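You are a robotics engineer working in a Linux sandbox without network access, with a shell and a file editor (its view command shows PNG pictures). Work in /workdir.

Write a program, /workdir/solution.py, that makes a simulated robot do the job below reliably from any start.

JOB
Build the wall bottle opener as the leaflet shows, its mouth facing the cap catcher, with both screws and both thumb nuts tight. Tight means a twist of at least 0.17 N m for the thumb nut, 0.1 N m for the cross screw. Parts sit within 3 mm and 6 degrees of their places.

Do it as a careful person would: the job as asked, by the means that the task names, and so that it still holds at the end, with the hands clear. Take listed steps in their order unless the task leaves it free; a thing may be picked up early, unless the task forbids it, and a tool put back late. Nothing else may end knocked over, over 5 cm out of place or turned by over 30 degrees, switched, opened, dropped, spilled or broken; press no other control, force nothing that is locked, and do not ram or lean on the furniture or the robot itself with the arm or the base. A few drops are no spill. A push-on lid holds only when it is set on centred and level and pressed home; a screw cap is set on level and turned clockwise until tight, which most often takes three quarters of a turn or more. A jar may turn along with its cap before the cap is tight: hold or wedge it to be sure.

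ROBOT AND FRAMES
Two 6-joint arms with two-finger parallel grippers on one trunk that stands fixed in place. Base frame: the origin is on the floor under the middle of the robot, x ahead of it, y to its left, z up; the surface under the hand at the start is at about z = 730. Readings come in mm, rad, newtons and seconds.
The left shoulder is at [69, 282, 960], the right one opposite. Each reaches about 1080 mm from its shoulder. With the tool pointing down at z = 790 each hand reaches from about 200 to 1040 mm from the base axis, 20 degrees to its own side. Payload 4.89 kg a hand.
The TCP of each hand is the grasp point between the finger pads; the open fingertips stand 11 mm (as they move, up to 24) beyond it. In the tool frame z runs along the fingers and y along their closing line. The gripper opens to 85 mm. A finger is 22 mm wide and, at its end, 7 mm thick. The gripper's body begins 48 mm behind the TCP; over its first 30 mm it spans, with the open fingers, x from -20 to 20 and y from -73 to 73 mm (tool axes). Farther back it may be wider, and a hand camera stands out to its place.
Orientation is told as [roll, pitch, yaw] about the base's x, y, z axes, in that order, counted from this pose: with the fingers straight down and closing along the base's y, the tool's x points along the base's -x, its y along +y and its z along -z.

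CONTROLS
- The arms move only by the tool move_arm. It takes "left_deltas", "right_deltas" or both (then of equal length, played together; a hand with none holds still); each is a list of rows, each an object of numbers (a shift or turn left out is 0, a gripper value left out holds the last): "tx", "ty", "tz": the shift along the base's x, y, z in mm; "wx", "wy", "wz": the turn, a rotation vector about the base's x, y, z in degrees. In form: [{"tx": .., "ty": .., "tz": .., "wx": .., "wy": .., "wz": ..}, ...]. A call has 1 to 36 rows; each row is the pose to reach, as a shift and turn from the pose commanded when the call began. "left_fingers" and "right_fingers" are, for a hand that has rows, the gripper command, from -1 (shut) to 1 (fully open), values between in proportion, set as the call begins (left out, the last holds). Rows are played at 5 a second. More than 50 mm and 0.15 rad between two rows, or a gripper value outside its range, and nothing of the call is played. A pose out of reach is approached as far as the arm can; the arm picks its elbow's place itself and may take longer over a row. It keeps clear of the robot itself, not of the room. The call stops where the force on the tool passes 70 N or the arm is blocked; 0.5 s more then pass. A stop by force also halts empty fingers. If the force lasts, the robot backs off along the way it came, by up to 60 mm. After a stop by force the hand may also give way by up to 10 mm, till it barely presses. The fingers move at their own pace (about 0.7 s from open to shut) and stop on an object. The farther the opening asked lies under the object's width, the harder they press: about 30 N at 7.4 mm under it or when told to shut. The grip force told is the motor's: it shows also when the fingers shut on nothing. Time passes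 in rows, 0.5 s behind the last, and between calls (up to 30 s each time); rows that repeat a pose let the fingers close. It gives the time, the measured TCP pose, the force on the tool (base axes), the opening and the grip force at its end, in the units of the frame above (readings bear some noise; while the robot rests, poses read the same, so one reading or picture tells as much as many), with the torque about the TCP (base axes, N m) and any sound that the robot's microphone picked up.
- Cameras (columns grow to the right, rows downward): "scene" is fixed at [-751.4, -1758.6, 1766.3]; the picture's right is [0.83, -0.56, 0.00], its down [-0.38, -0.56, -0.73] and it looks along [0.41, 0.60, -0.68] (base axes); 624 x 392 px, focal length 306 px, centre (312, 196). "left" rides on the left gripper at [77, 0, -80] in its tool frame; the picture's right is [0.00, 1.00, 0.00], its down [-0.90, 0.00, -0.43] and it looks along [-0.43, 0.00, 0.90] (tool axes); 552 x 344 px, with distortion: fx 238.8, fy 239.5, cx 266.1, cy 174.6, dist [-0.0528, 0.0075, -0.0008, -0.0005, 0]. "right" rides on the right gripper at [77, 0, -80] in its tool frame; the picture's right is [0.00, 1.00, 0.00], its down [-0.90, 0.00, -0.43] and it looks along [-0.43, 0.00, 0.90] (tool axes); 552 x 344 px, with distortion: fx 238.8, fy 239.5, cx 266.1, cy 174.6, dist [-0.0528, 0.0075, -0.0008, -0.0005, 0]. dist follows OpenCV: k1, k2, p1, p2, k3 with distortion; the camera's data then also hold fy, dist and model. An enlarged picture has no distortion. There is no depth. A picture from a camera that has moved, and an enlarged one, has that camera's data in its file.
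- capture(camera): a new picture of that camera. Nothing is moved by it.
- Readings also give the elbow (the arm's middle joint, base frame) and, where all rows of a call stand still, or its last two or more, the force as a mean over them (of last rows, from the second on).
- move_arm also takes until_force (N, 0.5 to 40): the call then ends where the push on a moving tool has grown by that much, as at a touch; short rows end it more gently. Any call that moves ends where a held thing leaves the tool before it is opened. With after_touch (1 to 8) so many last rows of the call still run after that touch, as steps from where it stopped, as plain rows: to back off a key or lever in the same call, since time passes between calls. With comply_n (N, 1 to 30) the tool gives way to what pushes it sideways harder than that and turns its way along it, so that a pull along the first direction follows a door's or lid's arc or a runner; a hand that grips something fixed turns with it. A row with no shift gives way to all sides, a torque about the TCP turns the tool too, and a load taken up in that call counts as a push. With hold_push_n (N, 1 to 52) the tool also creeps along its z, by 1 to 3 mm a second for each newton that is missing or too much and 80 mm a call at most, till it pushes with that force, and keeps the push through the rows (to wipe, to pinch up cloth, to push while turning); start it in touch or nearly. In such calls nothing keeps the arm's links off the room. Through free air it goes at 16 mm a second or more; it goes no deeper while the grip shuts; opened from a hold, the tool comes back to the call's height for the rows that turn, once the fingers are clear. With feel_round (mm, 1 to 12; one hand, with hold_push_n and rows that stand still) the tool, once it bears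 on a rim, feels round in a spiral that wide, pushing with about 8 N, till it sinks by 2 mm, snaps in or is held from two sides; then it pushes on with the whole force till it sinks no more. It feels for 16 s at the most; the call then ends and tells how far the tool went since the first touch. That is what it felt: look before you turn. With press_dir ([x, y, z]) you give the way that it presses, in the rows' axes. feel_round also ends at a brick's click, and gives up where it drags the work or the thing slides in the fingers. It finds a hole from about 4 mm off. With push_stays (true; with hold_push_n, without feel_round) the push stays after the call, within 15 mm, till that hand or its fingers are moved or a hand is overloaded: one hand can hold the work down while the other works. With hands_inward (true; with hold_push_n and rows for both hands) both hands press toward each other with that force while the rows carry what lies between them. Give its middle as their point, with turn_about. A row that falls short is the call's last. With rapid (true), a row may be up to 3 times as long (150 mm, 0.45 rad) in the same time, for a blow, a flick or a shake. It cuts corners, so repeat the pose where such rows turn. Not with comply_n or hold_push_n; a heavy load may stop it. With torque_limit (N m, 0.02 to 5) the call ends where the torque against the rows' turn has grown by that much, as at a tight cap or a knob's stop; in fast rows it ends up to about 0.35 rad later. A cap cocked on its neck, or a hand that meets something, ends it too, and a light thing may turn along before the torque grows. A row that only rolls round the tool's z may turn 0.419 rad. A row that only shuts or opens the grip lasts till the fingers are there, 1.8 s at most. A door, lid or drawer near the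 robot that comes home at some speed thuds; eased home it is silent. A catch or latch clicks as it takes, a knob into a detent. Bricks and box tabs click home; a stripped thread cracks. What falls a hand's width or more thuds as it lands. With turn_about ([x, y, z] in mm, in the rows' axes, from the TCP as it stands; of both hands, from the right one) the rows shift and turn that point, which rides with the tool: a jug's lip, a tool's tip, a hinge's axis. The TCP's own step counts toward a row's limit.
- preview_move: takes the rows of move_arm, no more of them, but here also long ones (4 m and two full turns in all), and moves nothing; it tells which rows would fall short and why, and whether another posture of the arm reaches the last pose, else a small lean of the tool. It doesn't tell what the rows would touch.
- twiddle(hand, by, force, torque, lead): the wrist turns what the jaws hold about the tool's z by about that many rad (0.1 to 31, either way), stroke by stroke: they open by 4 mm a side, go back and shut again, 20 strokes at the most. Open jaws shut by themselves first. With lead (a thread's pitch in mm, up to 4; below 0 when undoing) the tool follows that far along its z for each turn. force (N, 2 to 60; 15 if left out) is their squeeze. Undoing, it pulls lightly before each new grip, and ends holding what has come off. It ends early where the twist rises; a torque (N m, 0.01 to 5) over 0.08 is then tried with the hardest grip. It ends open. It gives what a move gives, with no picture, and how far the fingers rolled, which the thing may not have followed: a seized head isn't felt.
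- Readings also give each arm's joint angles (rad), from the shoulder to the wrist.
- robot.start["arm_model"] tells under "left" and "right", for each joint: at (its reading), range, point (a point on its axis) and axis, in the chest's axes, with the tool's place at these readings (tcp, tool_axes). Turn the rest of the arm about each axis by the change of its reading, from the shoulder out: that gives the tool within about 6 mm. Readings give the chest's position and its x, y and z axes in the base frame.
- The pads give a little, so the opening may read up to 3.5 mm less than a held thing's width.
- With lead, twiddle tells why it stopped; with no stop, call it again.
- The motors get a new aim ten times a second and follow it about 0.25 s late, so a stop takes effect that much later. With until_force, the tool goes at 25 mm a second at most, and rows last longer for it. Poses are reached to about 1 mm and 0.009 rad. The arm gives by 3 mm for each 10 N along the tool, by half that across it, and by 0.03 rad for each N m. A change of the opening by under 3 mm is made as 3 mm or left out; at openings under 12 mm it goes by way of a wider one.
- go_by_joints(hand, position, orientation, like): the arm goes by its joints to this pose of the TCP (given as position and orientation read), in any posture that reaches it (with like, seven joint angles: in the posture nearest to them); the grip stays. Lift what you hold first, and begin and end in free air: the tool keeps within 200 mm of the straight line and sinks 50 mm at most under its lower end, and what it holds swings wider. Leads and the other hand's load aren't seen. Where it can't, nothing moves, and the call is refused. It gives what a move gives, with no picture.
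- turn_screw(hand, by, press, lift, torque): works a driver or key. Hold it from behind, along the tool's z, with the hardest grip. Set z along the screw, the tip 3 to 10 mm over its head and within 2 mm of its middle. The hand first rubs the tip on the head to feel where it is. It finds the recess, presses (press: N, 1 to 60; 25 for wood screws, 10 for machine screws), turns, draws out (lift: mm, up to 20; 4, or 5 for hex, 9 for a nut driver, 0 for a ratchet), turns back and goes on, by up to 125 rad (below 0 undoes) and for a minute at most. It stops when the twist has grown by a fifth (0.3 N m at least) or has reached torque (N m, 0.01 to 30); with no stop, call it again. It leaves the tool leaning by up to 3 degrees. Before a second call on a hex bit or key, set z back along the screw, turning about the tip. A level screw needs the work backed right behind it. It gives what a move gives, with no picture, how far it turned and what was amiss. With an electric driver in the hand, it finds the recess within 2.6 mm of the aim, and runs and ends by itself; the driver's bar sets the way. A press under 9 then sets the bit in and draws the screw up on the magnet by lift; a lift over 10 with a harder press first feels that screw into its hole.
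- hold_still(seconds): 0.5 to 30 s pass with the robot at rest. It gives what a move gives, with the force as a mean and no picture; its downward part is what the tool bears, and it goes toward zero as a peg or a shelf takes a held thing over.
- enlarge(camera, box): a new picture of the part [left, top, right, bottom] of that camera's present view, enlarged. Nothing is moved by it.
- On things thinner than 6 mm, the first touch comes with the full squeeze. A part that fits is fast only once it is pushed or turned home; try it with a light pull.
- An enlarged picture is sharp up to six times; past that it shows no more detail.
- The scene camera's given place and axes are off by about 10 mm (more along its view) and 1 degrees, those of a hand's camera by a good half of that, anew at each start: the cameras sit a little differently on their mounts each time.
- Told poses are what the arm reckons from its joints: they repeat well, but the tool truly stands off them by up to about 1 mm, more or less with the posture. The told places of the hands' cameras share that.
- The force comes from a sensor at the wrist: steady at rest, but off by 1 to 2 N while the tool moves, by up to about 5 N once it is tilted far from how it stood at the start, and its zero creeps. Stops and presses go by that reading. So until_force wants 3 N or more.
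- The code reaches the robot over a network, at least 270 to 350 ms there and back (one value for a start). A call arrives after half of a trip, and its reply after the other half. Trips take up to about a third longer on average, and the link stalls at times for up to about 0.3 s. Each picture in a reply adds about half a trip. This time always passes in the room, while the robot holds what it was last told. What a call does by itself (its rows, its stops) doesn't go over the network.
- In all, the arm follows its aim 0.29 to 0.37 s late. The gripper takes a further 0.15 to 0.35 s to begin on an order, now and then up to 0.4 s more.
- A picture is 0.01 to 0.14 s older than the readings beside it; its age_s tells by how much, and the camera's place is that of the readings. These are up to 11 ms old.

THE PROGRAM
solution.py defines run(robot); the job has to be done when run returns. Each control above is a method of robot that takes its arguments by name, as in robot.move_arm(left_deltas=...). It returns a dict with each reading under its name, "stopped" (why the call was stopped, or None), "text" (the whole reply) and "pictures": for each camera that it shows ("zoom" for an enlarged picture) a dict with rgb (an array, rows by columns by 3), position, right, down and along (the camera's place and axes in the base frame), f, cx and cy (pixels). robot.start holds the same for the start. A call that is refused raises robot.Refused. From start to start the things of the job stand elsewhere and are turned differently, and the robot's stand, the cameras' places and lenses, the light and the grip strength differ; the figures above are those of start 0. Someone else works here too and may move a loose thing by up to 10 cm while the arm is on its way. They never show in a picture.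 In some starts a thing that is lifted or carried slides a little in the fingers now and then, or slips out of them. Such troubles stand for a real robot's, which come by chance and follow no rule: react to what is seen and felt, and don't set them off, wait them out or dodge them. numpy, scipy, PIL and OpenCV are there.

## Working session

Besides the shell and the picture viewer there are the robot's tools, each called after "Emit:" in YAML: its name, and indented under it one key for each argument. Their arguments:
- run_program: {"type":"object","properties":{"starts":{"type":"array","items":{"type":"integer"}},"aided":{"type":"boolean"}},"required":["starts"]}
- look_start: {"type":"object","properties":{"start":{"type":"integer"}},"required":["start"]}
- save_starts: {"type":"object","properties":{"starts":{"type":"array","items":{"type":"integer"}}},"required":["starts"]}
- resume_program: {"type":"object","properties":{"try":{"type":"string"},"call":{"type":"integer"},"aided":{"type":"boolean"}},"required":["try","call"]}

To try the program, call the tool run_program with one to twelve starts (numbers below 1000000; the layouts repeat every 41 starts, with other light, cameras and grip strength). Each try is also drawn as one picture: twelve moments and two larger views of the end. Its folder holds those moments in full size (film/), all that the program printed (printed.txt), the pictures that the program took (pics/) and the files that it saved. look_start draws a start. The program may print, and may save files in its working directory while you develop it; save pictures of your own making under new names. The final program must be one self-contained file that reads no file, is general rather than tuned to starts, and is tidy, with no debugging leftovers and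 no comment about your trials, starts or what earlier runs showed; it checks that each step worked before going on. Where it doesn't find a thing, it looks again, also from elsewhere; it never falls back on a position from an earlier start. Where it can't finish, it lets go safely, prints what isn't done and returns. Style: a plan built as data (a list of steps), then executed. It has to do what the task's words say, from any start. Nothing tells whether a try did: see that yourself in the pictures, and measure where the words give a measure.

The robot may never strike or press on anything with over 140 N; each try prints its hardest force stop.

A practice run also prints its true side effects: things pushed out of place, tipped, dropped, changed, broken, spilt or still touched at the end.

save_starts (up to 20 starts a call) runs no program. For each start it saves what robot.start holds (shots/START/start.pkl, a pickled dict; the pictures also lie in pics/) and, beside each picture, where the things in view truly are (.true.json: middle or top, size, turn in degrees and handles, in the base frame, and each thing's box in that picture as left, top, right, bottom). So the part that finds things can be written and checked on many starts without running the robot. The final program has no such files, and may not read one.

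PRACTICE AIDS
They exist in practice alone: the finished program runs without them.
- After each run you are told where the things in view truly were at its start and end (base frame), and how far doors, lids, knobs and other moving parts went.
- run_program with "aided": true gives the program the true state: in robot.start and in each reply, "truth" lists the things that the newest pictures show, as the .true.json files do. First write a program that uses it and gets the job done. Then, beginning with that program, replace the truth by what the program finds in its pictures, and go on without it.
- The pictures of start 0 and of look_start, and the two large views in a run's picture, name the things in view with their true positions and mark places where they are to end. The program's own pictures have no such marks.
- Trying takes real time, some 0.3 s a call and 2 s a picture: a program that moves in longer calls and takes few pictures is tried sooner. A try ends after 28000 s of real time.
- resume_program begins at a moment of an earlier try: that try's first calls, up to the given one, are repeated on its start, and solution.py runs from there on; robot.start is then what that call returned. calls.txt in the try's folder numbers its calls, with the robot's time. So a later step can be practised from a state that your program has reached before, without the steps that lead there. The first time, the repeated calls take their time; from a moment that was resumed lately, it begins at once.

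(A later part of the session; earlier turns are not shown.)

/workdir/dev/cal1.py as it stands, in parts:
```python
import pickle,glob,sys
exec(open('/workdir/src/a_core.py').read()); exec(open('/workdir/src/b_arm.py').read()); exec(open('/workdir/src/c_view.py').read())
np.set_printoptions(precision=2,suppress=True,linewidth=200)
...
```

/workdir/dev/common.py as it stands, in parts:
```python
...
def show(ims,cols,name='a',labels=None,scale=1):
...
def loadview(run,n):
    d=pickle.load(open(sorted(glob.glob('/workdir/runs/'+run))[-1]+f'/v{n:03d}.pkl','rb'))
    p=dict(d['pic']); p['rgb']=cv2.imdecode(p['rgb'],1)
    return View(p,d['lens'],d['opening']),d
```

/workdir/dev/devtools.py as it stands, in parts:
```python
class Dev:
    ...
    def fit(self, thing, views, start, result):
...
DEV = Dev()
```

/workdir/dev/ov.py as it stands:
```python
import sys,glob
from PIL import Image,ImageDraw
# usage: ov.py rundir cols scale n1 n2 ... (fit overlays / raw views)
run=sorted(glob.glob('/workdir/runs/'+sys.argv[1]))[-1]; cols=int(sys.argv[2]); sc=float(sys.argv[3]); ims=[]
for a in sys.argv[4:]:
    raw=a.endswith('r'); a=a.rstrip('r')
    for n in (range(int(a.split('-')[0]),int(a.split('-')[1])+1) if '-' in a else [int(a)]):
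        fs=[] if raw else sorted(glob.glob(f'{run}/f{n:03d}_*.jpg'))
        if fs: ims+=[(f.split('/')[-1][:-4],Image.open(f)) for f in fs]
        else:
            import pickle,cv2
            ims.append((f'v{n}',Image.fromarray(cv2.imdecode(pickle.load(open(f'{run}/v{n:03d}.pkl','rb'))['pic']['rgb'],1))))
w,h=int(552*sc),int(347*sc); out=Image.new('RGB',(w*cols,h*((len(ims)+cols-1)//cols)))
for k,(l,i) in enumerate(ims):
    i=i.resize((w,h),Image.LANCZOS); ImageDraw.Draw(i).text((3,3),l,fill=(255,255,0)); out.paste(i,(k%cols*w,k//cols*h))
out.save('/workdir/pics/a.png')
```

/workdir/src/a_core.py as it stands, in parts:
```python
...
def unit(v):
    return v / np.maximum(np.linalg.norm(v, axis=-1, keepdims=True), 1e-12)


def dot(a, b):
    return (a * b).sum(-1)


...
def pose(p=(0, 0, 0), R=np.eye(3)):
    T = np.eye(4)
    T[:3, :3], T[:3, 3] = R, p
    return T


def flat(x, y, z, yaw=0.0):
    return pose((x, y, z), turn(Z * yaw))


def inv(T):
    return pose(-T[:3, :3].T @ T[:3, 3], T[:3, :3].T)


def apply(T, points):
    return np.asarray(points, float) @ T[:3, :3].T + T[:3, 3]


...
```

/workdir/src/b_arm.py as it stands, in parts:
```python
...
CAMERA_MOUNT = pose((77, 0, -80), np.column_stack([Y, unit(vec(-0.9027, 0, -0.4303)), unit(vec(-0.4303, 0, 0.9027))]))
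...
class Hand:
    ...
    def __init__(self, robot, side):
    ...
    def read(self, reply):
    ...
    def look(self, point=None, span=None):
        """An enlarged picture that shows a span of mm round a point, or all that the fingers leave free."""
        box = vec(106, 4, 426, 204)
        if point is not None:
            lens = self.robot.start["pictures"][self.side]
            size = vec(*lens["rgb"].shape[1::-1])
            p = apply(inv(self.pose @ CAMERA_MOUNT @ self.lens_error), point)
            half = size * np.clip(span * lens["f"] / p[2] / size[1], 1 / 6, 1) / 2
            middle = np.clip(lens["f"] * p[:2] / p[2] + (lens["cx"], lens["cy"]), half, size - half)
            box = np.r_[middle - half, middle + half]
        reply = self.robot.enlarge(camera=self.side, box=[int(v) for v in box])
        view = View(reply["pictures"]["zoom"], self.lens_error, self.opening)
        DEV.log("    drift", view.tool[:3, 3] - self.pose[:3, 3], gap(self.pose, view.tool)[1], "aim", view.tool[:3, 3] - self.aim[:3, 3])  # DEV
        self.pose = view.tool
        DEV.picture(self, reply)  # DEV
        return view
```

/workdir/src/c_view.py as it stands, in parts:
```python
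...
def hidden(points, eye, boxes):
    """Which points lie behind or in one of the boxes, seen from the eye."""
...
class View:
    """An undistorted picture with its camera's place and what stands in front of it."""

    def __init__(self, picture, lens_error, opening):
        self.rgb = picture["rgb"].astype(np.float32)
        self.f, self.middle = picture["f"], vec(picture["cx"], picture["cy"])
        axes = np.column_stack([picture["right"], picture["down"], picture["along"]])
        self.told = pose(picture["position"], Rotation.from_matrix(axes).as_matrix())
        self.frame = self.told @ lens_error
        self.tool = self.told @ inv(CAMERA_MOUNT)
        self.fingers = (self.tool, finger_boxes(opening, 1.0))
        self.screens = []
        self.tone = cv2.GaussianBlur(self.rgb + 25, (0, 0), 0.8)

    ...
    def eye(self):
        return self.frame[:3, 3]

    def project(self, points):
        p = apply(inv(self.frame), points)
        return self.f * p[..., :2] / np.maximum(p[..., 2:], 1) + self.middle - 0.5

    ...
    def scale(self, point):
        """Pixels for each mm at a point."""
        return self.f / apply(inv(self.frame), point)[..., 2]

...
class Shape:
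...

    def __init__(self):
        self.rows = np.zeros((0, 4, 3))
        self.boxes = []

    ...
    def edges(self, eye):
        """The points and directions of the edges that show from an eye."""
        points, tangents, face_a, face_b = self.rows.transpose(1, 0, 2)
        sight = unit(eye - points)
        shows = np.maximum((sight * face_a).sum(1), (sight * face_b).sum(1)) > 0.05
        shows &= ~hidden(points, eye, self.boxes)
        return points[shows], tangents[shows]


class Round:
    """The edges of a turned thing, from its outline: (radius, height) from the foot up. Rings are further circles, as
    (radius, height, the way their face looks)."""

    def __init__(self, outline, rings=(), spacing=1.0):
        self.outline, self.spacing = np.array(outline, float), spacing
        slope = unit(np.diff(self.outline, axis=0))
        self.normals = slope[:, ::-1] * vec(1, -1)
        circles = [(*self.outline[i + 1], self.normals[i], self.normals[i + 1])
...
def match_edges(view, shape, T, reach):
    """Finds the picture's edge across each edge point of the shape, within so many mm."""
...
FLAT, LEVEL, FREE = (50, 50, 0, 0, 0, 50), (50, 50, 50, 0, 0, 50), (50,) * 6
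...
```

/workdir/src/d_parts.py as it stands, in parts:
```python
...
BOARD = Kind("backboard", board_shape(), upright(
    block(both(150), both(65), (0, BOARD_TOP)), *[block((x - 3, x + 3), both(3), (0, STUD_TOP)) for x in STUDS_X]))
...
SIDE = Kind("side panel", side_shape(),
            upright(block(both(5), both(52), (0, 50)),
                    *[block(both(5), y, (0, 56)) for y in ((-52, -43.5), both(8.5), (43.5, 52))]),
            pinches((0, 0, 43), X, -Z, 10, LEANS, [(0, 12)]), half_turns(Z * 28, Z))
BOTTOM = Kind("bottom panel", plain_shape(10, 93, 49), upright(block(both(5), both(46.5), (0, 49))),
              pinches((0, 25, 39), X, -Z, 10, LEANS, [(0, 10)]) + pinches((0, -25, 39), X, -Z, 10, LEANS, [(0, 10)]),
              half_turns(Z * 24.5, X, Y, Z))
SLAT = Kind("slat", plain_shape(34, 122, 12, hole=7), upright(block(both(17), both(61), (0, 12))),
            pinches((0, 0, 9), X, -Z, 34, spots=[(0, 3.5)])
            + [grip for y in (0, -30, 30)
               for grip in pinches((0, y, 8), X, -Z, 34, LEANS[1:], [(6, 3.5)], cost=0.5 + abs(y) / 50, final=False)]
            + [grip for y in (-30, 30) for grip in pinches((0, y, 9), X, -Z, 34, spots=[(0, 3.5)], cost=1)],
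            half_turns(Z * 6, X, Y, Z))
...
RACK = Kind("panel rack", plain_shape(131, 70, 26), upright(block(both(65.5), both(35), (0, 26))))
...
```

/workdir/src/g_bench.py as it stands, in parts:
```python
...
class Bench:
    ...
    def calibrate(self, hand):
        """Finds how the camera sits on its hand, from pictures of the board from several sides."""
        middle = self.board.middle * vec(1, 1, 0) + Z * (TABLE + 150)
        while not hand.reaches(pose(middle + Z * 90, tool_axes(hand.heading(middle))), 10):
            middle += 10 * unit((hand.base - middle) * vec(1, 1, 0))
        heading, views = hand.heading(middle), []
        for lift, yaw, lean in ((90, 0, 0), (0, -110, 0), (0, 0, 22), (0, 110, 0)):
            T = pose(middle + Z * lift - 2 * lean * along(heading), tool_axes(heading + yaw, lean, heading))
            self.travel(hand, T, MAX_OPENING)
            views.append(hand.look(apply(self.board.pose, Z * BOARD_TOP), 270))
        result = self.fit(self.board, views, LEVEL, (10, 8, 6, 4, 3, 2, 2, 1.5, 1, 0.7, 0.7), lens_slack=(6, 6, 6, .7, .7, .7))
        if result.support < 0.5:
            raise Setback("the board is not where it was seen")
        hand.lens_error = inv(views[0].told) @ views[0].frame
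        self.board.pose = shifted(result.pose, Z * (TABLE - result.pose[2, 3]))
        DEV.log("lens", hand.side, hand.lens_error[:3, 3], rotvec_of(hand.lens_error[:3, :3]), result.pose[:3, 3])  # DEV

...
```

```bash
cd /workdir; d=$(ls -d runs/*_start0 | tail -1); grep drift $d/log.txt | head -16 | tail -8| cut -c1-200;  grep -v drift $d/log.txt | tail -n +6 | cut -c1-400
```

```text
[46s]     drift [-0.82  0.02 -0.08] 0.15 aim [-0.88  0.03 -0.48]
[56s]     drift [-1.1  -0.86  0.19] 0.07 aim [-0.74 -0.67 -0.43]
[61s]     drift [-0.84 -0.55  0.07] 0.19 aim [-0.94 -0.21 -0.16]
[69s]     drift [ 1.41 -0.8  -0.28] 0.21 aim [ 0.3  -0.41 -0.08]
[80s]     drift [ 0.55 -0.13  0.31] 0.1 aim [ 0.3  -0.75  0.06]
[86s]     drift [0.85 0.06 0.64] 0.13 aim [ 1.17 -0.4   0.36]
[86s]     drift [-0.09 -0.   -0.  ] 0.01 aim [ 1.08 -0.4   0.36]
[117s]     drift [0.73 0.12 0.52] 0.14 aim [ 0.13 -0.98  0.72]
[61s] leg opener right grip 1 last lean 0.0 0.0
[69s]   fit v012 opener support 0.8 243 at [544.67 289.96 746.15] moved [1.67 1.32 0.15] [0.   0.   0.09]
[78s] grasp opener right opening 42.0 of 40.6 force [-0.17 -0.19  0.52]
[80s]   fit v013 opener support 0.76 167 at [545.08 289.98 770.67] moved [-0.53  0.8  -0.38] [0.46 0.78 0.03]
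[80s]   fit v013 opener support 0.75 167 at [545.19 289.91 770.32] moved [-0.42  0.72 -0.73] [0.69 0.87 0.13]
[86s]   fit v014 backboard support 0.99 168 at [744.73  71.14 770.35] moved [ 0.73  1.14 -0.65] [0.   0.   0.46]
[86s]   fit v015 opener support 0.62 167 at [745.12 144.2  776.35] moved [ 0.04 -0.37 -0.  ] [ 0.2   0.12 -0.08]
[86s]   fit v015 opener support 0.62 167 at [745.13 144.15 776.45] moved [ 0.05 -0.42  0.09] [ 0.29  0.15 -0.07]
[90s] insert opener miss [-0.47 -0.23  7.06] at [-0.37 -0.13  3.26] force [-0.8 -0.3 -1.2]
[108s]   feel_round [-0.98 -0.35  5.28] None time: 108.0 left_position: [450.1, 470.1, 1000.2] left_orien ... , 0.651, 1.833, 1.567, -1.047] right_elbow: [395.0, -213.9, 1121.0] right joints allow a turn about the tool's z of: [4.014, -1.92] the right tool went since the first touch: [-1.3, -3.4, -4.4] chest position: [-0.0, -0.1, 960.1] chest axes: [[1.0, 0.0, 0.0001], [0.0, 1.0, 0.0], [-0.0001, 
[109s]   felt to [-1.77 -3.33 -1.54] force [1.6 2.4 0.6]
[111s]   pressed to [ 3.65 -1.89 -1.58] [1.2 1.  0.1]
[117s]   fit v016 opener support 0.69 211 at [743.21 142.44 764.34] moved [-0.92 -3.69  1.98] [-0.23 -0.56  0.14]
[131s]   fit v018 screw support 0.54 438 at [757.21 318.65 735.21] moved [ 0.   -0.01  0.09] [-0.39 -0.09  0.11]
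[131s] leg screw left grip 3 stop at [514.82 165.18 732.39] lean 0.0 0.0
[136s]   fit v019 screw support 0.76 241 at [756.43 318.24 734.41] moved [-0.77 -0.41 -0.01] [-0.    0.   -0.36]
[144s] grasp screw left opening 10.8 of 10.9 force [-0.01 -0.97  0.38]
[146s]   fit v020 screw support 0.83 179 at [755.74 317.64 759.49] moved [-0.08 -0.09  0.06] [-0.03  0.01  0.06]
[146s]   fit v020 screw support 0.93 179 at [755.45 318.82 761.13] moved [-0.37  1.1   1.7 ] [-0.39 -0.03  0.18]
[165s]   fit v022 screw support 0.71 411 at [520.55 159.36 734.84] moved [-0.02  0.01  0.03] [0.11 0.13 0.04]
[165s] leg screw left grip 1 last lean 60.5 14.0
[169s]   fit v023 screw support 0.7 204 at [521.12 159.5  734.41] moved [ 0.57  0.14 -0.01] [-0.   -0.   -1.39]
[177s] grasp screw left opening 10.8 of 10.9 force [-2.14 -4.27  2.67]
[178s]   fit v024 screw support 0.7 149 at [520.54 159.28 758.7 ] moved [ 0.3  -0.31 -0.37] [-0.14 -0.11  0.09]
[178s]   fit v024 screw support 0.78 150 at [520.71 159.07 759.52] moved [ 0.47 -0.53  0.45] [1.08 1.3  0.32]
[184s]   fit v025 backboard support 0.87 286 at [742.89  67.27 771.11] moved [-1.84 -3.87  0.75] [0.   0.   0.11]
[184s]   fit v026 screw support 0.77 149 at [712.35 145.53 768.13] moved [0.05 0.02 0.04] [-0.04  0.03  0.  ]
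[184s]   fit v026 screw support 0.73 148 at [711.02 145.42 769.03] moved [-1.28 -0.09  0.94] [-0.16  1.28 -0.01]
[190s] insert screw miss [ 0.4  -0.07  8.64] at [0.5  0.03 0.14] force [ 1.1 -0.2 -0.1]
[195s]   fit v027 screw support 0.82 166 at [709.86 141.44 754.54] moved [-1.28 -0.51  0.33] [-0.32  1.6   0.  ]
[206s]   fit v029 screw support 0.5 417 at [864.14   8.56 735.66] moved [ 0.04  0.02 -0.04] [0.3  0.   0.25]
[206s] leg screw left grip 3 stop at [514.82 165.18 732.39] lean 0.0 0.0
[212s]   fit v030 screw support 0.77 243 at [863.19   7.77 734.4 ] moved [-0.94 -0.79 -0.02] [ 0.   -0.   -2.32]
[220s] grasp screw left opening 10.8 of 10.9 force [-0.15  0.12 -0.01]
[222s]   fit v031 screw support 0.81 179 at [862.09   7.97 758.78] moved [-0.12  0.63 -0.12] [-0.08  0.02  0.05]
[222s]   fit v031 screw support 0.9 179 at [862.12   9.03 760.22] moved [-0.08  1.69  1.33] [-0.69  0.09  0.2 ]
[241s]   fit v033 screw support 0.66 396 at [519.61 159.4  735.32] moved [ 0.02 -0.05 -0.05] [-0.27 -0.32 -0.05]
[241s] leg screw left grip 1 last lean 60.5 14.0
[246s]   fit v034 screw support 0.73 205 at [520.04 159.36 734.41] moved [ 0.43 -0.04 -0.01] [ 0.    0.   -1.88]
[254s] grasp screw left opening 10.4 of 10.9 force [-2.52 -3.89  2.27]
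[256s]   fit v035 screw support 0.76 144 at [519.52 159.08 758.63] moved [ 0.15 -0.06 -0.14] [0.21 0.24 0.06]
[256s]   fit v035 screw support 0.77 146 at [519.69 158.87 759.39] moved [ 0.32 -0.26  0.63] [0.93 1.09 0.18]
[263s]   fit v036 backboard support 0.96 268 at [742.03  67.08 771.31] moved [-0.86 -0.18  0.2 ] [0.   0.   0.31]
[263s]   fit v037 screw support 0.78 144 at [772.09 142.2  769.12] moved [ 0.   -0.05  0.07] [0.06 0.4  0.01]
[263s]   fit v037 screw support 0.63 145 at [772.96 142.27 769.76] moved [0.87 0.03 0.71] [ 0.1   0.25 -0.  ]
[268s] insert screw miss [ 0.24 -0.5   8.46] at [-0.06 -0.2   0.16] force [-0.6 -1.4  1.8]
[273s]   fit v038 screw support 0.78 164 at [770.86 142.01 753.85] moved [-1.01 -0.55 -0.56] [-1.23 -0.15 -0.  ]
[290s]   fit v040 side panel support 0.8 355 at [ 616.12 -179.82  764.7 ] moved [-0.   -0.   -0.05] [ 0.02 -0.01  0.01]
[290s] leg side panel right grip 0 last lean 0.0 0.0
[293s]   fit v041 side panel support 0.77 198 at [ 616.73 -179.71  765.97] moved [ 0.62  0.12 -0.03] [ 0.   0.  -0.1]
[302s] grasp side panel right opening 10.1 of 10 force [0.13 0.18 0.29]
[304s]   fit v042 side panel support 0.65 125 at [ 617.31 -179.94  791.32] moved [-0.38 -0.01 -0.03] [0.15 0.04 0.08]
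[304s]   fit v042 side panel support 0.76 124 at [ 616.92 -179.95  789.89] moved [-0.77 -0.02 -1.46] [-0.05  0.4   0.23]
[308s]   fit v043 backboard support 0.92 302 at [743.19  67.52 770.54] moved [ 1.16  0.43 -0.77] [0.   0.   0.05]
[308s]   fit v044 side panel support 0.69 124 at [692.4  -25.03 789.18] moved [-0.24  0.22 -0.  ] [ 0.57  0.22 -0.01]
[308s]   fit v044 side panel support 0.72 122 at [692.34 -24.96 788.3 ] moved [-0.3   0.29 -0.88] [0.41 0.2  0.04]
[312s] insert side panel miss [ 0.52  0.05 10.76] at [0.72 0.15 5.06] force [-0.4 -0.2  1. ]
[330s]   feel_round [-0.15  0.14  7.47] None time: 330.2 left_position: [449.5, 470.2, 1000.2] left_orien ... 3, 2.119, 1.607, -1.21] right_elbow: [341.0, -298.0, 1255.1] right joints allow a turn about the tool's z of: [4.189, -1.745] the right tool went since the first touch: [-2.3, -2.0, -3.5] chest position: [-0.1, 0.0, 960.1] chest axes: [[1.0, 0.0, 0.0002], [0.0, 1.0, -0.0001], [-0.0002, 0.0
[334s]   felt to [-1.18 -3.65  1.76] force [-0.2  0.2  0.7]
[352s]   feel_round [-1.1   0.14  7.6 ] None time: 351.6 left_position: [449.6, 470.1, 1000.2] left_orien ... 4, 2.128, 1.611, -1.216] right_elbow: [340.9, -300.0, 1256.0] right joints allow a turn about the tool's z of: [4.189, -1.745] the right tool went since the first touch: [1.3, -3.5, -0.3] chest position: [-0.0, 0.0, 960.1] chest axes: [[1.0, 0.0, 0.0001], [0.0, 1.0, -0.0001], [-0.0001, 0.0
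[353s]   felt to [-0.48 -7.55  1.36] force [0.5 1.1 2.3]
[355s]   pressed to [-0.55 -9.55  1.31] [0.3 0.7 1.5]
[360s]   fit v045 side panel support 0.55 198 at [693.42 -26.87 773.26] moved [ 0.72 -1.55  1.72] [-3.47 -0.79  0.6 ]
[374s]   fit v047 side panel support 0.81 355 at [ 628.32 -226.42  764.91] moved [ 0.01  0.   -0.02] [ 0.03 -0.02  0.01]
[374s] leg side panel right grip 0 last lean 0.0 0.0
[377s]   fit v048 side panel support 0.76 198 at [ 628.78 -225.96  765.95] moved [ 0.45  0.46 -0.05] [ 0.    0.   -0.15]
[385s] grasp side panel right opening 10.1 of 10 force [-0.23 -0.01  0.36]
[386s]   fit v049 side panel support 0.63 127 at [ 628.92 -226.18  791.03] moved [-0.43 -0.02 -0.03] [0.12 0.19 0.1 ]
[386s]   fit v049 side panel support 0.78 124 at [ 628.5  -226.14  789.31] moved [-0.84  0.02 -1.75] [-0.03  0.54  0.29]
[392s]   fit v050 backboard support 0.72 216 at [743.71  63.13 770.55] moved [ 0.52 -4.39  0.01] [0.   0.   0.11]
[392s]   fit v051 side panel support 0.74 124 at [797.06 -24.12 787.57] moved [-0.19 -0.11 -0.01] [-0.12  0.12 -0.02]
[392s]   fit v051 side panel support 0.75 124 at [797.06 -24.1  787.06] moved [-0.18 -0.1  -0.52] [-0.22  0.11 -0.04]
[397s] insert side panel miss [-0.08 -0.6   9.82] at [ 0.12 -0.5   5.02] force [-0.7  0.3  1.6]
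[414s]   feel_round [-0.88  0.75  7.29] None time: 414.4 left_position: [449.5, 470.1, 1000.2] left_orien ... 2, 1.934, 1.588, -1.269] right_elbow: [399.8, -293.8, 1182.0] right joints allow a turn about the tool's z of: [4.189, -1.745] the right tool went since the first touch: [-0.3, 1.8, -7.0] chest position: [-0.1, 0.0, 960.1] chest axes: [[1.0, 0.0, 0.0002], [0.0, 1.0, -0.0001], [-0.0002, 0.0
[417s]   felt to [-0.28  1.7  -2.18] force [0.4 2.5 1.2]
[419s]   pressed to [-0.55  0.06 -2.23] [-0.4  0.5  1.2]
[424s]   fit v052 side panel support 0.86 186 at [797.43 -26.5  770.14] moved [ 0.05  1.4  -1.41] [1.07 0.27 1.12]
[438s]   fit v054 bottom panel support 0.85 208 at [ 640.74 -272.8   761.07] moved [0.   0.01 0.01] [ 0.01 -0.01  0.01]
[438s] leg bottom panel right grip 1 last lean 0.0 0.0
[441s]   fit v055 bottom panel support 0.93 82 at [ 639.86 -272.87  762.51] moved [-0.88 -0.08  0.01] [ 0.    0.   -0.06]
[450s] grasp bottom panel right opening 10.1 of 10 force [-0.27 -0.09  0.21]
[451s]   fit v056 bottom panel support 0.9 53 at [ 641.08 -271.81  787.49] moved [ 0.04  0.13 -0.2 ] [ 0.04 -0.37  0.17]
[451s]   fit v056 bottom panel support 0.94 53 at [ 640.23 -272.03  787.  ] moved [-0.82 -0.09 -0.68] [-0.05 -0.22  0.2 ]
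[456s]   fit v057 backboard support 0.95 188 at [742.31  63.99 771.13] moved [-1.4   0.86  0.58] [0.   0.   0.93]
[456s]   fit v058 bottom panel support 0.88 53 at [746.4  -66.   834.37] moved [ 0.11  0.03 -0.13] [-0.02 -0.26  0.11]
[456s]   fit v058 bottom panel support 0.86 53 at [745.46 -66.02 833.88] moved [-0.83  0.01 -0.62] [-0.05  0.23  0.14]
[462s] insert bottom panel miss [-0.42  0.48 59.92] at [-0.32  0.48 -0.08] force [ 0.  -0.2  1.1]
[464s]   pressed to [-0.33  0.06 -0.2 ] [-0.1  0.   1.3]
[470s]   fit v059 bottom panel support 0.95 82 at [746.43 -66.09 769.87] moved [-0.37 -0.15  1.24] [0.21 0.04 0.09]
[480s]   fit v061 slat support 0.84 340 at [ 780.19 -194.57  734.21] moved [ 0.01 -0.   -0.03] [-0.    0.03  0.  ]
[480s] leg slat right grip 0 last lean 0.0 0.0
[484s]   fit v062 slat support 0.75 163 at [ 779.74 -194.83  735.81] moved [-0.45 -0.26 -0.19] [0.   0.   0.13]
[493s] grasp slat right opening 34.0 of 34 force [0.   0.32 0.19]
[495s]   fit v063 slat support 0.63 108 at [ 780.23 -194.72  761.  ] moved [-0.5  -0.15 -0.11] [-0.91  0.58 -0.15]
[495s]   fit v063 slat support 0.79 110 at [ 780.57 -194.25  759.35] moved [-0.15  0.32 -1.76] [ 0.04 -0.17  0.27]
[499s]   fit v064 backboard support 0.8 361 at [741.64  64.2  770.87] moved [-0.68  0.21 -0.26] [ 0.    0.   -0.09]
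[499s]   fit v065 slat support 0.83 110 at [744.81  -1.98 828.39] moved [-0.42  0.04  0.07] [ 0.03 -0.17 -0.02]
[499s]   fit v065 slat support 0.82 110 at [744.74  -2.   828.45] moved [-0.49  0.03  0.14] [ 0.05 -0.18 -0.04]
[505s] insert slat miss [-0.2   0.47 21.74] at [0.5  0.27 2.64] force [ 0.  -0.2  0. ]
[522s]   feel_round [-0.86 -0.05  7.42] None time: 522.5 left_position: [449.5, 470.1, 1000.2] left_orien ... 086, 1.993, 1.566, 0.34] right_elbow: [368.1, -292.1, 1223.0] right joints allow a turn about the tool's z of: [2.618, -3.316] the right tool went since the first touch: [5.3, -3.6, -2.2] chest position: [-0.1, 0.0, 960.1] chest axes: [[1.0, 0.0, 0.0002], [0.0, 1.0, -0.0001], [-0.0002, 0.0
[526s]   felt to [ 5.4  -4.53 -0.76] force [0.7 0.7 0.5]
[528s]   pressed to [ 4.39  6.24 -0.75] [0.  0.3 1.1]
[534s]   fit v066 slat support 0.21 134 at [742.61  -2.05 804.61] moved [-1.2  -0.28  4.74] [ 0.26 -2.21 -2.27]
[544s]   fit v068 slat support 0.95 284 at [ 850.23 -323.57  734.78] moved [-0.01 -0.01 -0.03] [ 0.05 -0.   -0.  ]
[544s] leg slat right grip 0 last lean 0.0 0.0
[547s]   fit v069 slat support 0.74 163 at [ 850.42 -323.47  735.81] moved [ 0.19  0.1  -0.19] [0. 0. 0.]
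[558s] grasp slat right opening 34.0 of 34 force [-0.23 -0.07  0.23]
[559s]   fit v070 slat support 0.56 107 at [ 850.74 -323.79  760.88] moved [-0.26 -0.08 -0.16] [ 0.41 -1.15  0.16]
[559s]   fit v070 slat support 0.84 110 at [ 850.2  -323.68  759.46] moved [-0.8   0.03 -1.58] [ 0.09 -0.17  0.48]
[564s]   fit v071 backboard support 0.41 210 at [743.12  67.23 771.02] moved [1.48 3.03 0.15] [ 0.    0.   -1.66]
[564s]   fit v072 slat support 0.86 110 at [745.22 -54.59 827.5 ] moved [-0.24  0.1   0.05] [-0.01 -0.21  0.11]
[564s]   fit v072 slat support 0.86 110 at [745.19 -54.57 827.58] moved [-0.27  0.11  0.13] [-0.01 -0.16  0.12]
[570s] insert slat miss [-0.5  -0.61 21.35] at [-0.2  -0.21 16.15] force [-0.1 -0.1  1. ]
[587s]   feel_round [-0.31 -0.19  7.41] None time: 587.3 left_position: [449.4, 470.2, 1000.3] left_orien ... 0, 1.208, 2.025, 1.58, 0.339] right_elbow: [351.1, -315.1, 1252.0] right joints allow a turn about the tool's z of: [2.618, -3.316] the right tool went since the first touch: [-2.9, -0.8, -0.1] chest position: [-0.0, -0.1, 960.1] chest axes: [[1.0, 0.0, 0.0001], [0.0, 1.0, 0.0], [-0.0001, 
[591s]   felt to [-4.5  -0.51 16.15] force [ 0.  -0.2  0.5]
[609s]   feel_round [-0.5  -0.17  7.37] None time: 608.8 left_position: [449.5, 470.2, 1000.3] left_orien ... 8, 2.026, 1.58, 0.356] right_elbow: [349.0, -314.8, 1254.0] right joints allow a turn about the tool's z of: [2.618, -3.316] the right tool went since the first touch: [-2.6, -0.4, -0.1] chest position: [-0.0, -0.2, 960.1] chest axes: [[1.0, 0.0, 0.0001], [0.0, 1.0, 0.0001], [-0.0001, -0.0
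[612s]   felt to [-7.6  -0.31 15.85] force [ 0.8 -0.7  2.6]
[630s]   feel_round [-0.42 -0.31  7.33] None time: 629.5 left_position: [449.4, 470.2, 1000.3] left_orien ... .0, 1.23, 2.032, 1.578, 0.36] right_elbow: [346.8, -315.2, 1255.9] right joints allow a turn about the tool's z of: [2.618, -3.316] the right tool went since the first touch: [-2.8, -0.3, -0.2] chest position: [-0.1, -0.1, 960.1] chest axes: [[1.0, 0.0, 0.0002], [0.0, 1.0, 0.0], [-0.0002, 
[632s]   felt to [-11.4    0.19  15.85] force [ 1.3 -1.2  2.1]
[632s] SETBACK the slat would not go in
```

```bash
cd /workdir
cat > /tmp/v.py <<'E'
exec(open('/workdir/dev/common.py').read())
def rms(V,T):
    out=[]
    for v in V:
        p,n,t,w=match_edges(v,BOARD.shape,T,0.8); m=((v.project(apply(T,p))*n).sum(1)-t)/v.scale(T[:3,3]); out+=list(m[w>.5])
    return np.sqrt(np.mean(np.square(out)))
for r in sorted(glob.glob('/workdir/runs/008*')):
    d=pickle.load(open(r+'/data.pkl','rb')); b=d['truth']['oak backboard']
    for side in ('left','right'):
        S=[s for s in d['shots'] if s['side']==side and s['tag']=='cal']
        o=[]
        for mode in (0,1,2):
            V=[View(s['pic'],np.eye(4),s['opening']) for s in S]
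            for v,s in zip(V,S):
                if mode==1: v.told=v.frame=s['pose']@CAMERA_MOUNT
                if mode==2: v.told=v.frame=pose(s['pose'][:3,3],v.tool[:3,:3])@CAMERA_MOUNT
            f=fit(V,BOARD.shape,flat(*b['centre'][:2],730,b['yaw']),LEVEL,(10,8,6,4,3,2,2,1.5,1,.7,.7),lens_slack=(6,6,6,.7,.7,.7))
            o.append(f"{rms(V,f.pose):.3f} {f.pose[:3,3]-(*b['centre'][:2],730)}")
        print(r[-7:],side,*o,sep=' | ')
E
python3 /tmp/v.py; python3 dev/ov.py '015_*' 3 0.85 40 42 44 55 56 62 63 65 26
```

```text
_start0 | left | 0.235 [-1.26 -0.13 -0.29] | 0.290 [-0.21  0.23 -0.68] | 0.228 [-0.33  0.22 -0.34]
_start0 | right | 0.314 [ 0.64  1.43 -0.48] | 0.431 [ 0.11  1.26 -0.22] | 0.350 [ 0.01  1.32 -0.17]
start12 | left | 0.300 [ 1.2   0.22 -0.62] | 0.347 [ 0.68  0.56 -1.16] | 0.336 [ 0.63  0.65 -1.13]
start12 | right | 0.229 [ 0.04  0.71 -0.07] | 0.307 [ 0.09 -0.12  0.77] | 0.240 [0.16 0.11 0.32]
start24 | left | 0.220 [ 1.07 -0.61  0.17] | 0.257 [0.31 0.22 0.18] | 0.210 [0.28 0.04 0.04]
start24 | right | 0.287 [0.38 0.22 0.19] | 0.296 [ 0.54 -0.13  0.56] | 0.275 [ 0.52 -0.22  0.24]
_start5 | left | 0.308 [ 1.32 -1.31  0.53] | 0.377 [0.23 0.38 0.71] | 0.325 [ 0.51 -0.01  0.47]
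_start5 | right | 0.270 [0.7  0.19 0.76] | 0.253 [ 0.67 -0.01  0.48] | 0.239 [ 0.82 -0.46  0.32]
```

View /workdir/pics/a.png

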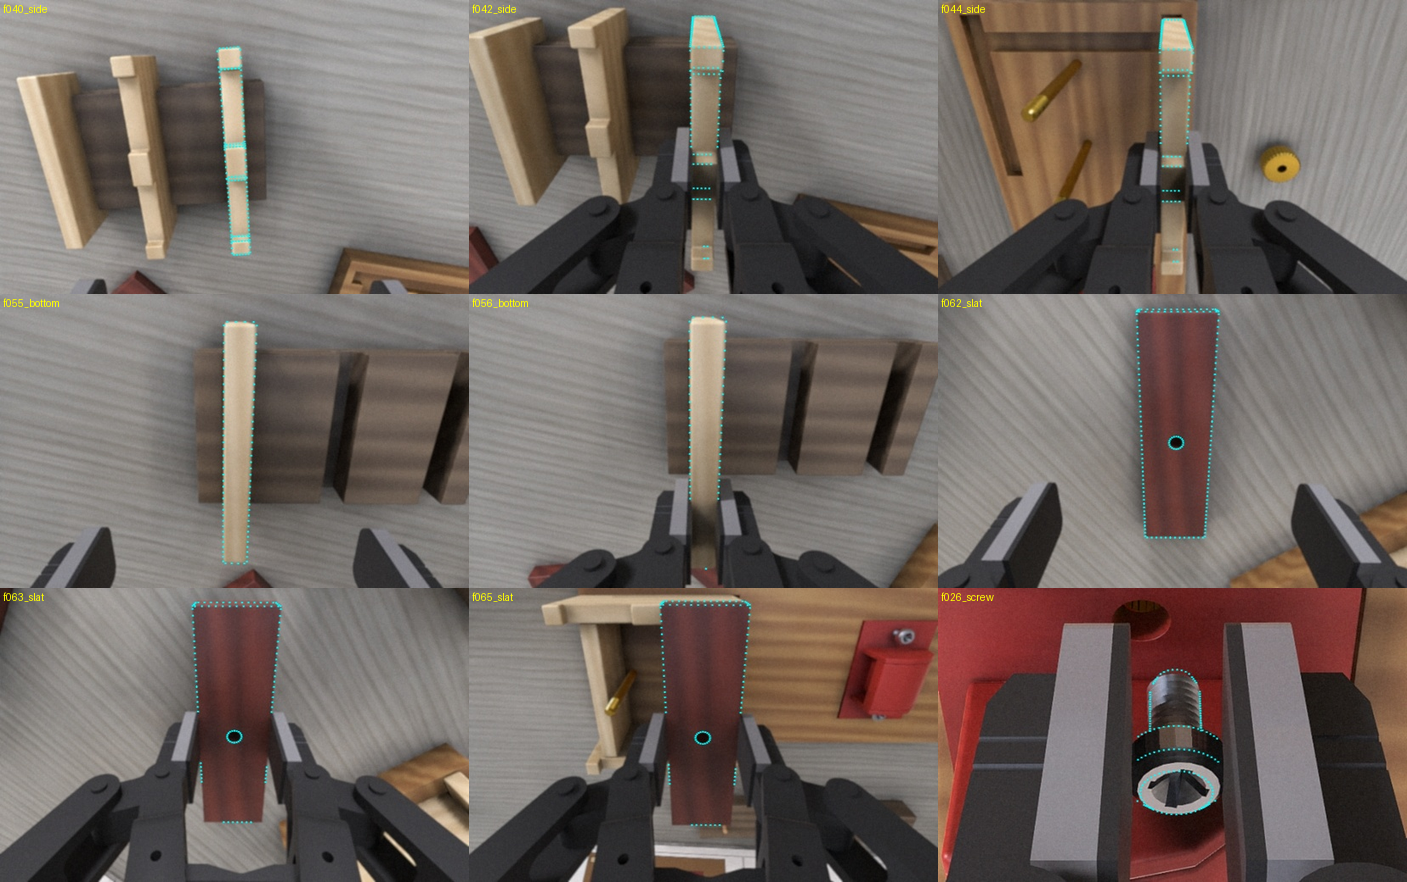

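```bash
cd /workdir && python3 - <<'E'
s=open('src/c_view.py').read()
s=s.replace('''    def __init__(self, picture, lens_error, opening):''','''    def __init__(self, picture, tcp, lens_error, opening):''')
old=s[s.index("        self.told = pose("):s.index("        self.fingers = (self.tool")]
new='''        self.tool = pose(tcp, Rotation.from_matrix(axes).as_matrix() @ CAMERA_MOUNT[:3, :3].T)
        self.frame = self.tool @ CAMERA_MOUNT @ lens_error
'''
s=s.replace(old,new)
s=s.replace('''    def __init__(self):
        self.rows = np.zeros((0, 4, 3))
''','''    def __init__(self, bevel=0.0):
        self.bevel = bevel
        self.rows = np.zeros((0, 4, 3))
''')
old=s[s.index("        sight = unit(eye - points)\n        shows = np.maximum((sight * face_a).sum(1), (sight * face_b).sum(1)) > 0.05\n        shows &= ~hidden"):s.index("class Round")]
new='''        a, b = dot(unit(eye - points), face_a), dot(unit(eye - points), face_b)
        shows = (np.maximum(a, b) > 0.05) & ~hidden(points, eye, self.boxes)
        share = np.where(np.minimum(a, b) > 0, 0.5, (a > b) == (a + b > 0))[:, None]
        cut = self.bevel * (dot(face_a, face_b) < 0.5)[:, None] * (share * face_a + (1 - share) * face_b)
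        return (points - cut)[shows], tangents[shows]


'''
s=s.replace(old,new)
s=s.replace("(sight * face_a).sum(1), (sight * face_b).sum(1)","dot(sight, face_a), dot(sight, face_b)")
open('src/c_view.py','w').write(s)
s=open('src/b_arm.py').read()
s=s.replace('''View(reply["pictures"]["zoom"], self.lens_error, self.opening)''','''View(reply["pictures"]["zoom"], self.pose[:3, 3], self.lens_error, self.opening)''')
s=''.join(l for l in s.splitlines(True) if '"    drift"' not in l)
open('src/b_arm.py','w').write(s)
s=open('src/g_bench.py').read()
s=s.replace("inv(views[0].told) @ views[0].frame","inv(views[0].tool @ CAMERA_MOUNT) @ views[0].frame")
open('src/g_bench.py','w').write(s)
s=open('dev/common.py').read()
s=s.replace("View(p,d['lens'],d['opening'])","View(p,d['pose'][:3,3],d['lens'],d['opening'])")
open('dev/common.py','w').write(s)
E
cat > /tmp/v.py <<'E'
exec(open('/workdir/dev/common.py').read())
def rms(V,sh,T):
    out=[]
    for v in V:
        p,n,t,w=match_edges(v,sh,T,0.8); m=((v.project(apply(T,p))*n).sum(1)-t)/v.scale(T[:3,3]); out+=list(m[w>.5])
    return np.sqrt(np.mean(np.square(out)))
for r in sorted(glob.glob('/workdir/runs/008*'))[:3]:
    d=pickle.load(open(r+'/data.pkl','rb')); b=d['truth']['oak backboard']
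    S=[s for s in d['shots'] if s['side']=='left' and s['tag']=='cal']; o=[]
    for bv in (0,.4,.8,1.2):
        V=[View(s['pic'],s['pose'][:3,3],np.eye(4),s['opening']) for s in S]; BOARD.shape.bevel=bv
        f=fit(V,BOARD.shape,flat(*b['centre'][:2],730,b['yaw']),LEVEL,(10,8,6,4,3,2,2,1.5,1,.7,.7),lens_slack=(6,6,6,.7,.7,.7))
        o.append(f"{rms(V,BOARD.shape,f.pose):.3f} {f.support:.2f} z{f.pose[2,3]-730:.2f}")
    print('board',*o,sep=' | ')
for kind,ns,c,yaw in ((SIDE,(39,40,41),(616.5,-179.8,738),-75),(SIDE,(46,47,48),(628.5,-226,738),-75),(BOTTOM,(53,54,55),(640.3,-272.8,738),-75),(SLAT,(60,61,62),(780,-194.6,730),-35),(SLAT,(67,68,69),(850.3,-323.5,730),-69)):
    V=[loadview('015_*',n)[0] for n in ns]; o=[]
    if kind is not SLAT:
        for v in V: v.screens=[(flat(628.5,-226,730,-75),[RACK.bulk[0][1]])]
    for bv in (0,.4,.8,1.2,1.6):
        kind.shape.bevel=bv
        f=fit(V,kind.shape,flat(*c,yaw),(9,9,9,0,0,9),(3,2,1.5,1,.7,.7))
        o.append(f"{rms(V,kind.shape,f.pose):.3f} {f.support:.2f} z{f.pose[2,3]-c[2]:.2f}")
    print(kind.name,*o,sep=' | ')
ims=[pickle.load(open(f'runs/006_start0/{n}.pkl','rb'))['rgb'] for n in ('p1','t1')]
show(ims,2,scale=1.3)
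E
python3 /tmp/v.py
```

```text
board | 0.228 0.99 z-0.34 | 0.264 0.97 z-0.40 | 0.321 0.95 z-0.52 | 0.397 0.93 z-0.73
board | 0.337 0.94 z-1.13 | 0.363 0.93 z-1.21 | 0.403 0.91 z-1.25 | 0.453 0.88 z-1.15
board | 0.210 0.96 z0.05 | 0.256 0.96 z0.12 | 0.325 0.94 z0.10 | 0.409 0.88 z-0.05
side panel | 0.335 0.79 z-1.28 | 0.363 0.77 z-1.06 | 0.406 0.72 z-0.46 | 0.447 0.67 z0.17 | 0.405 0.68 z0.40
side panel | 0.337 0.76 z-0.92 | 0.363 0.77 z-0.61 | 0.357 0.78 z-0.17 | 0.384 0.72 z0.22 | 0.445 0.68 z0.50
bottom panel | 0.307 0.84 z-0.67 | 0.322 0.84 z-0.71 | 0.434 0.75 z-0.07 | 0.559 0.68 z0.47 | 0.574 0.65 z0.76
slat | 0.337 0.80 z-1.52 | 0.367 0.83 z-1.12 | 0.333 0.84 z-0.67 | 0.259 0.82 z-0.15 | 0.292 0.79 z0.31
slat | 0.257 0.91 z-1.13 | 0.255 0.92 z-0.72 | 0.298 0.86 z-0.30 | 0.386 0.75 z0.05 | 0.467 0.73 z0.45
```

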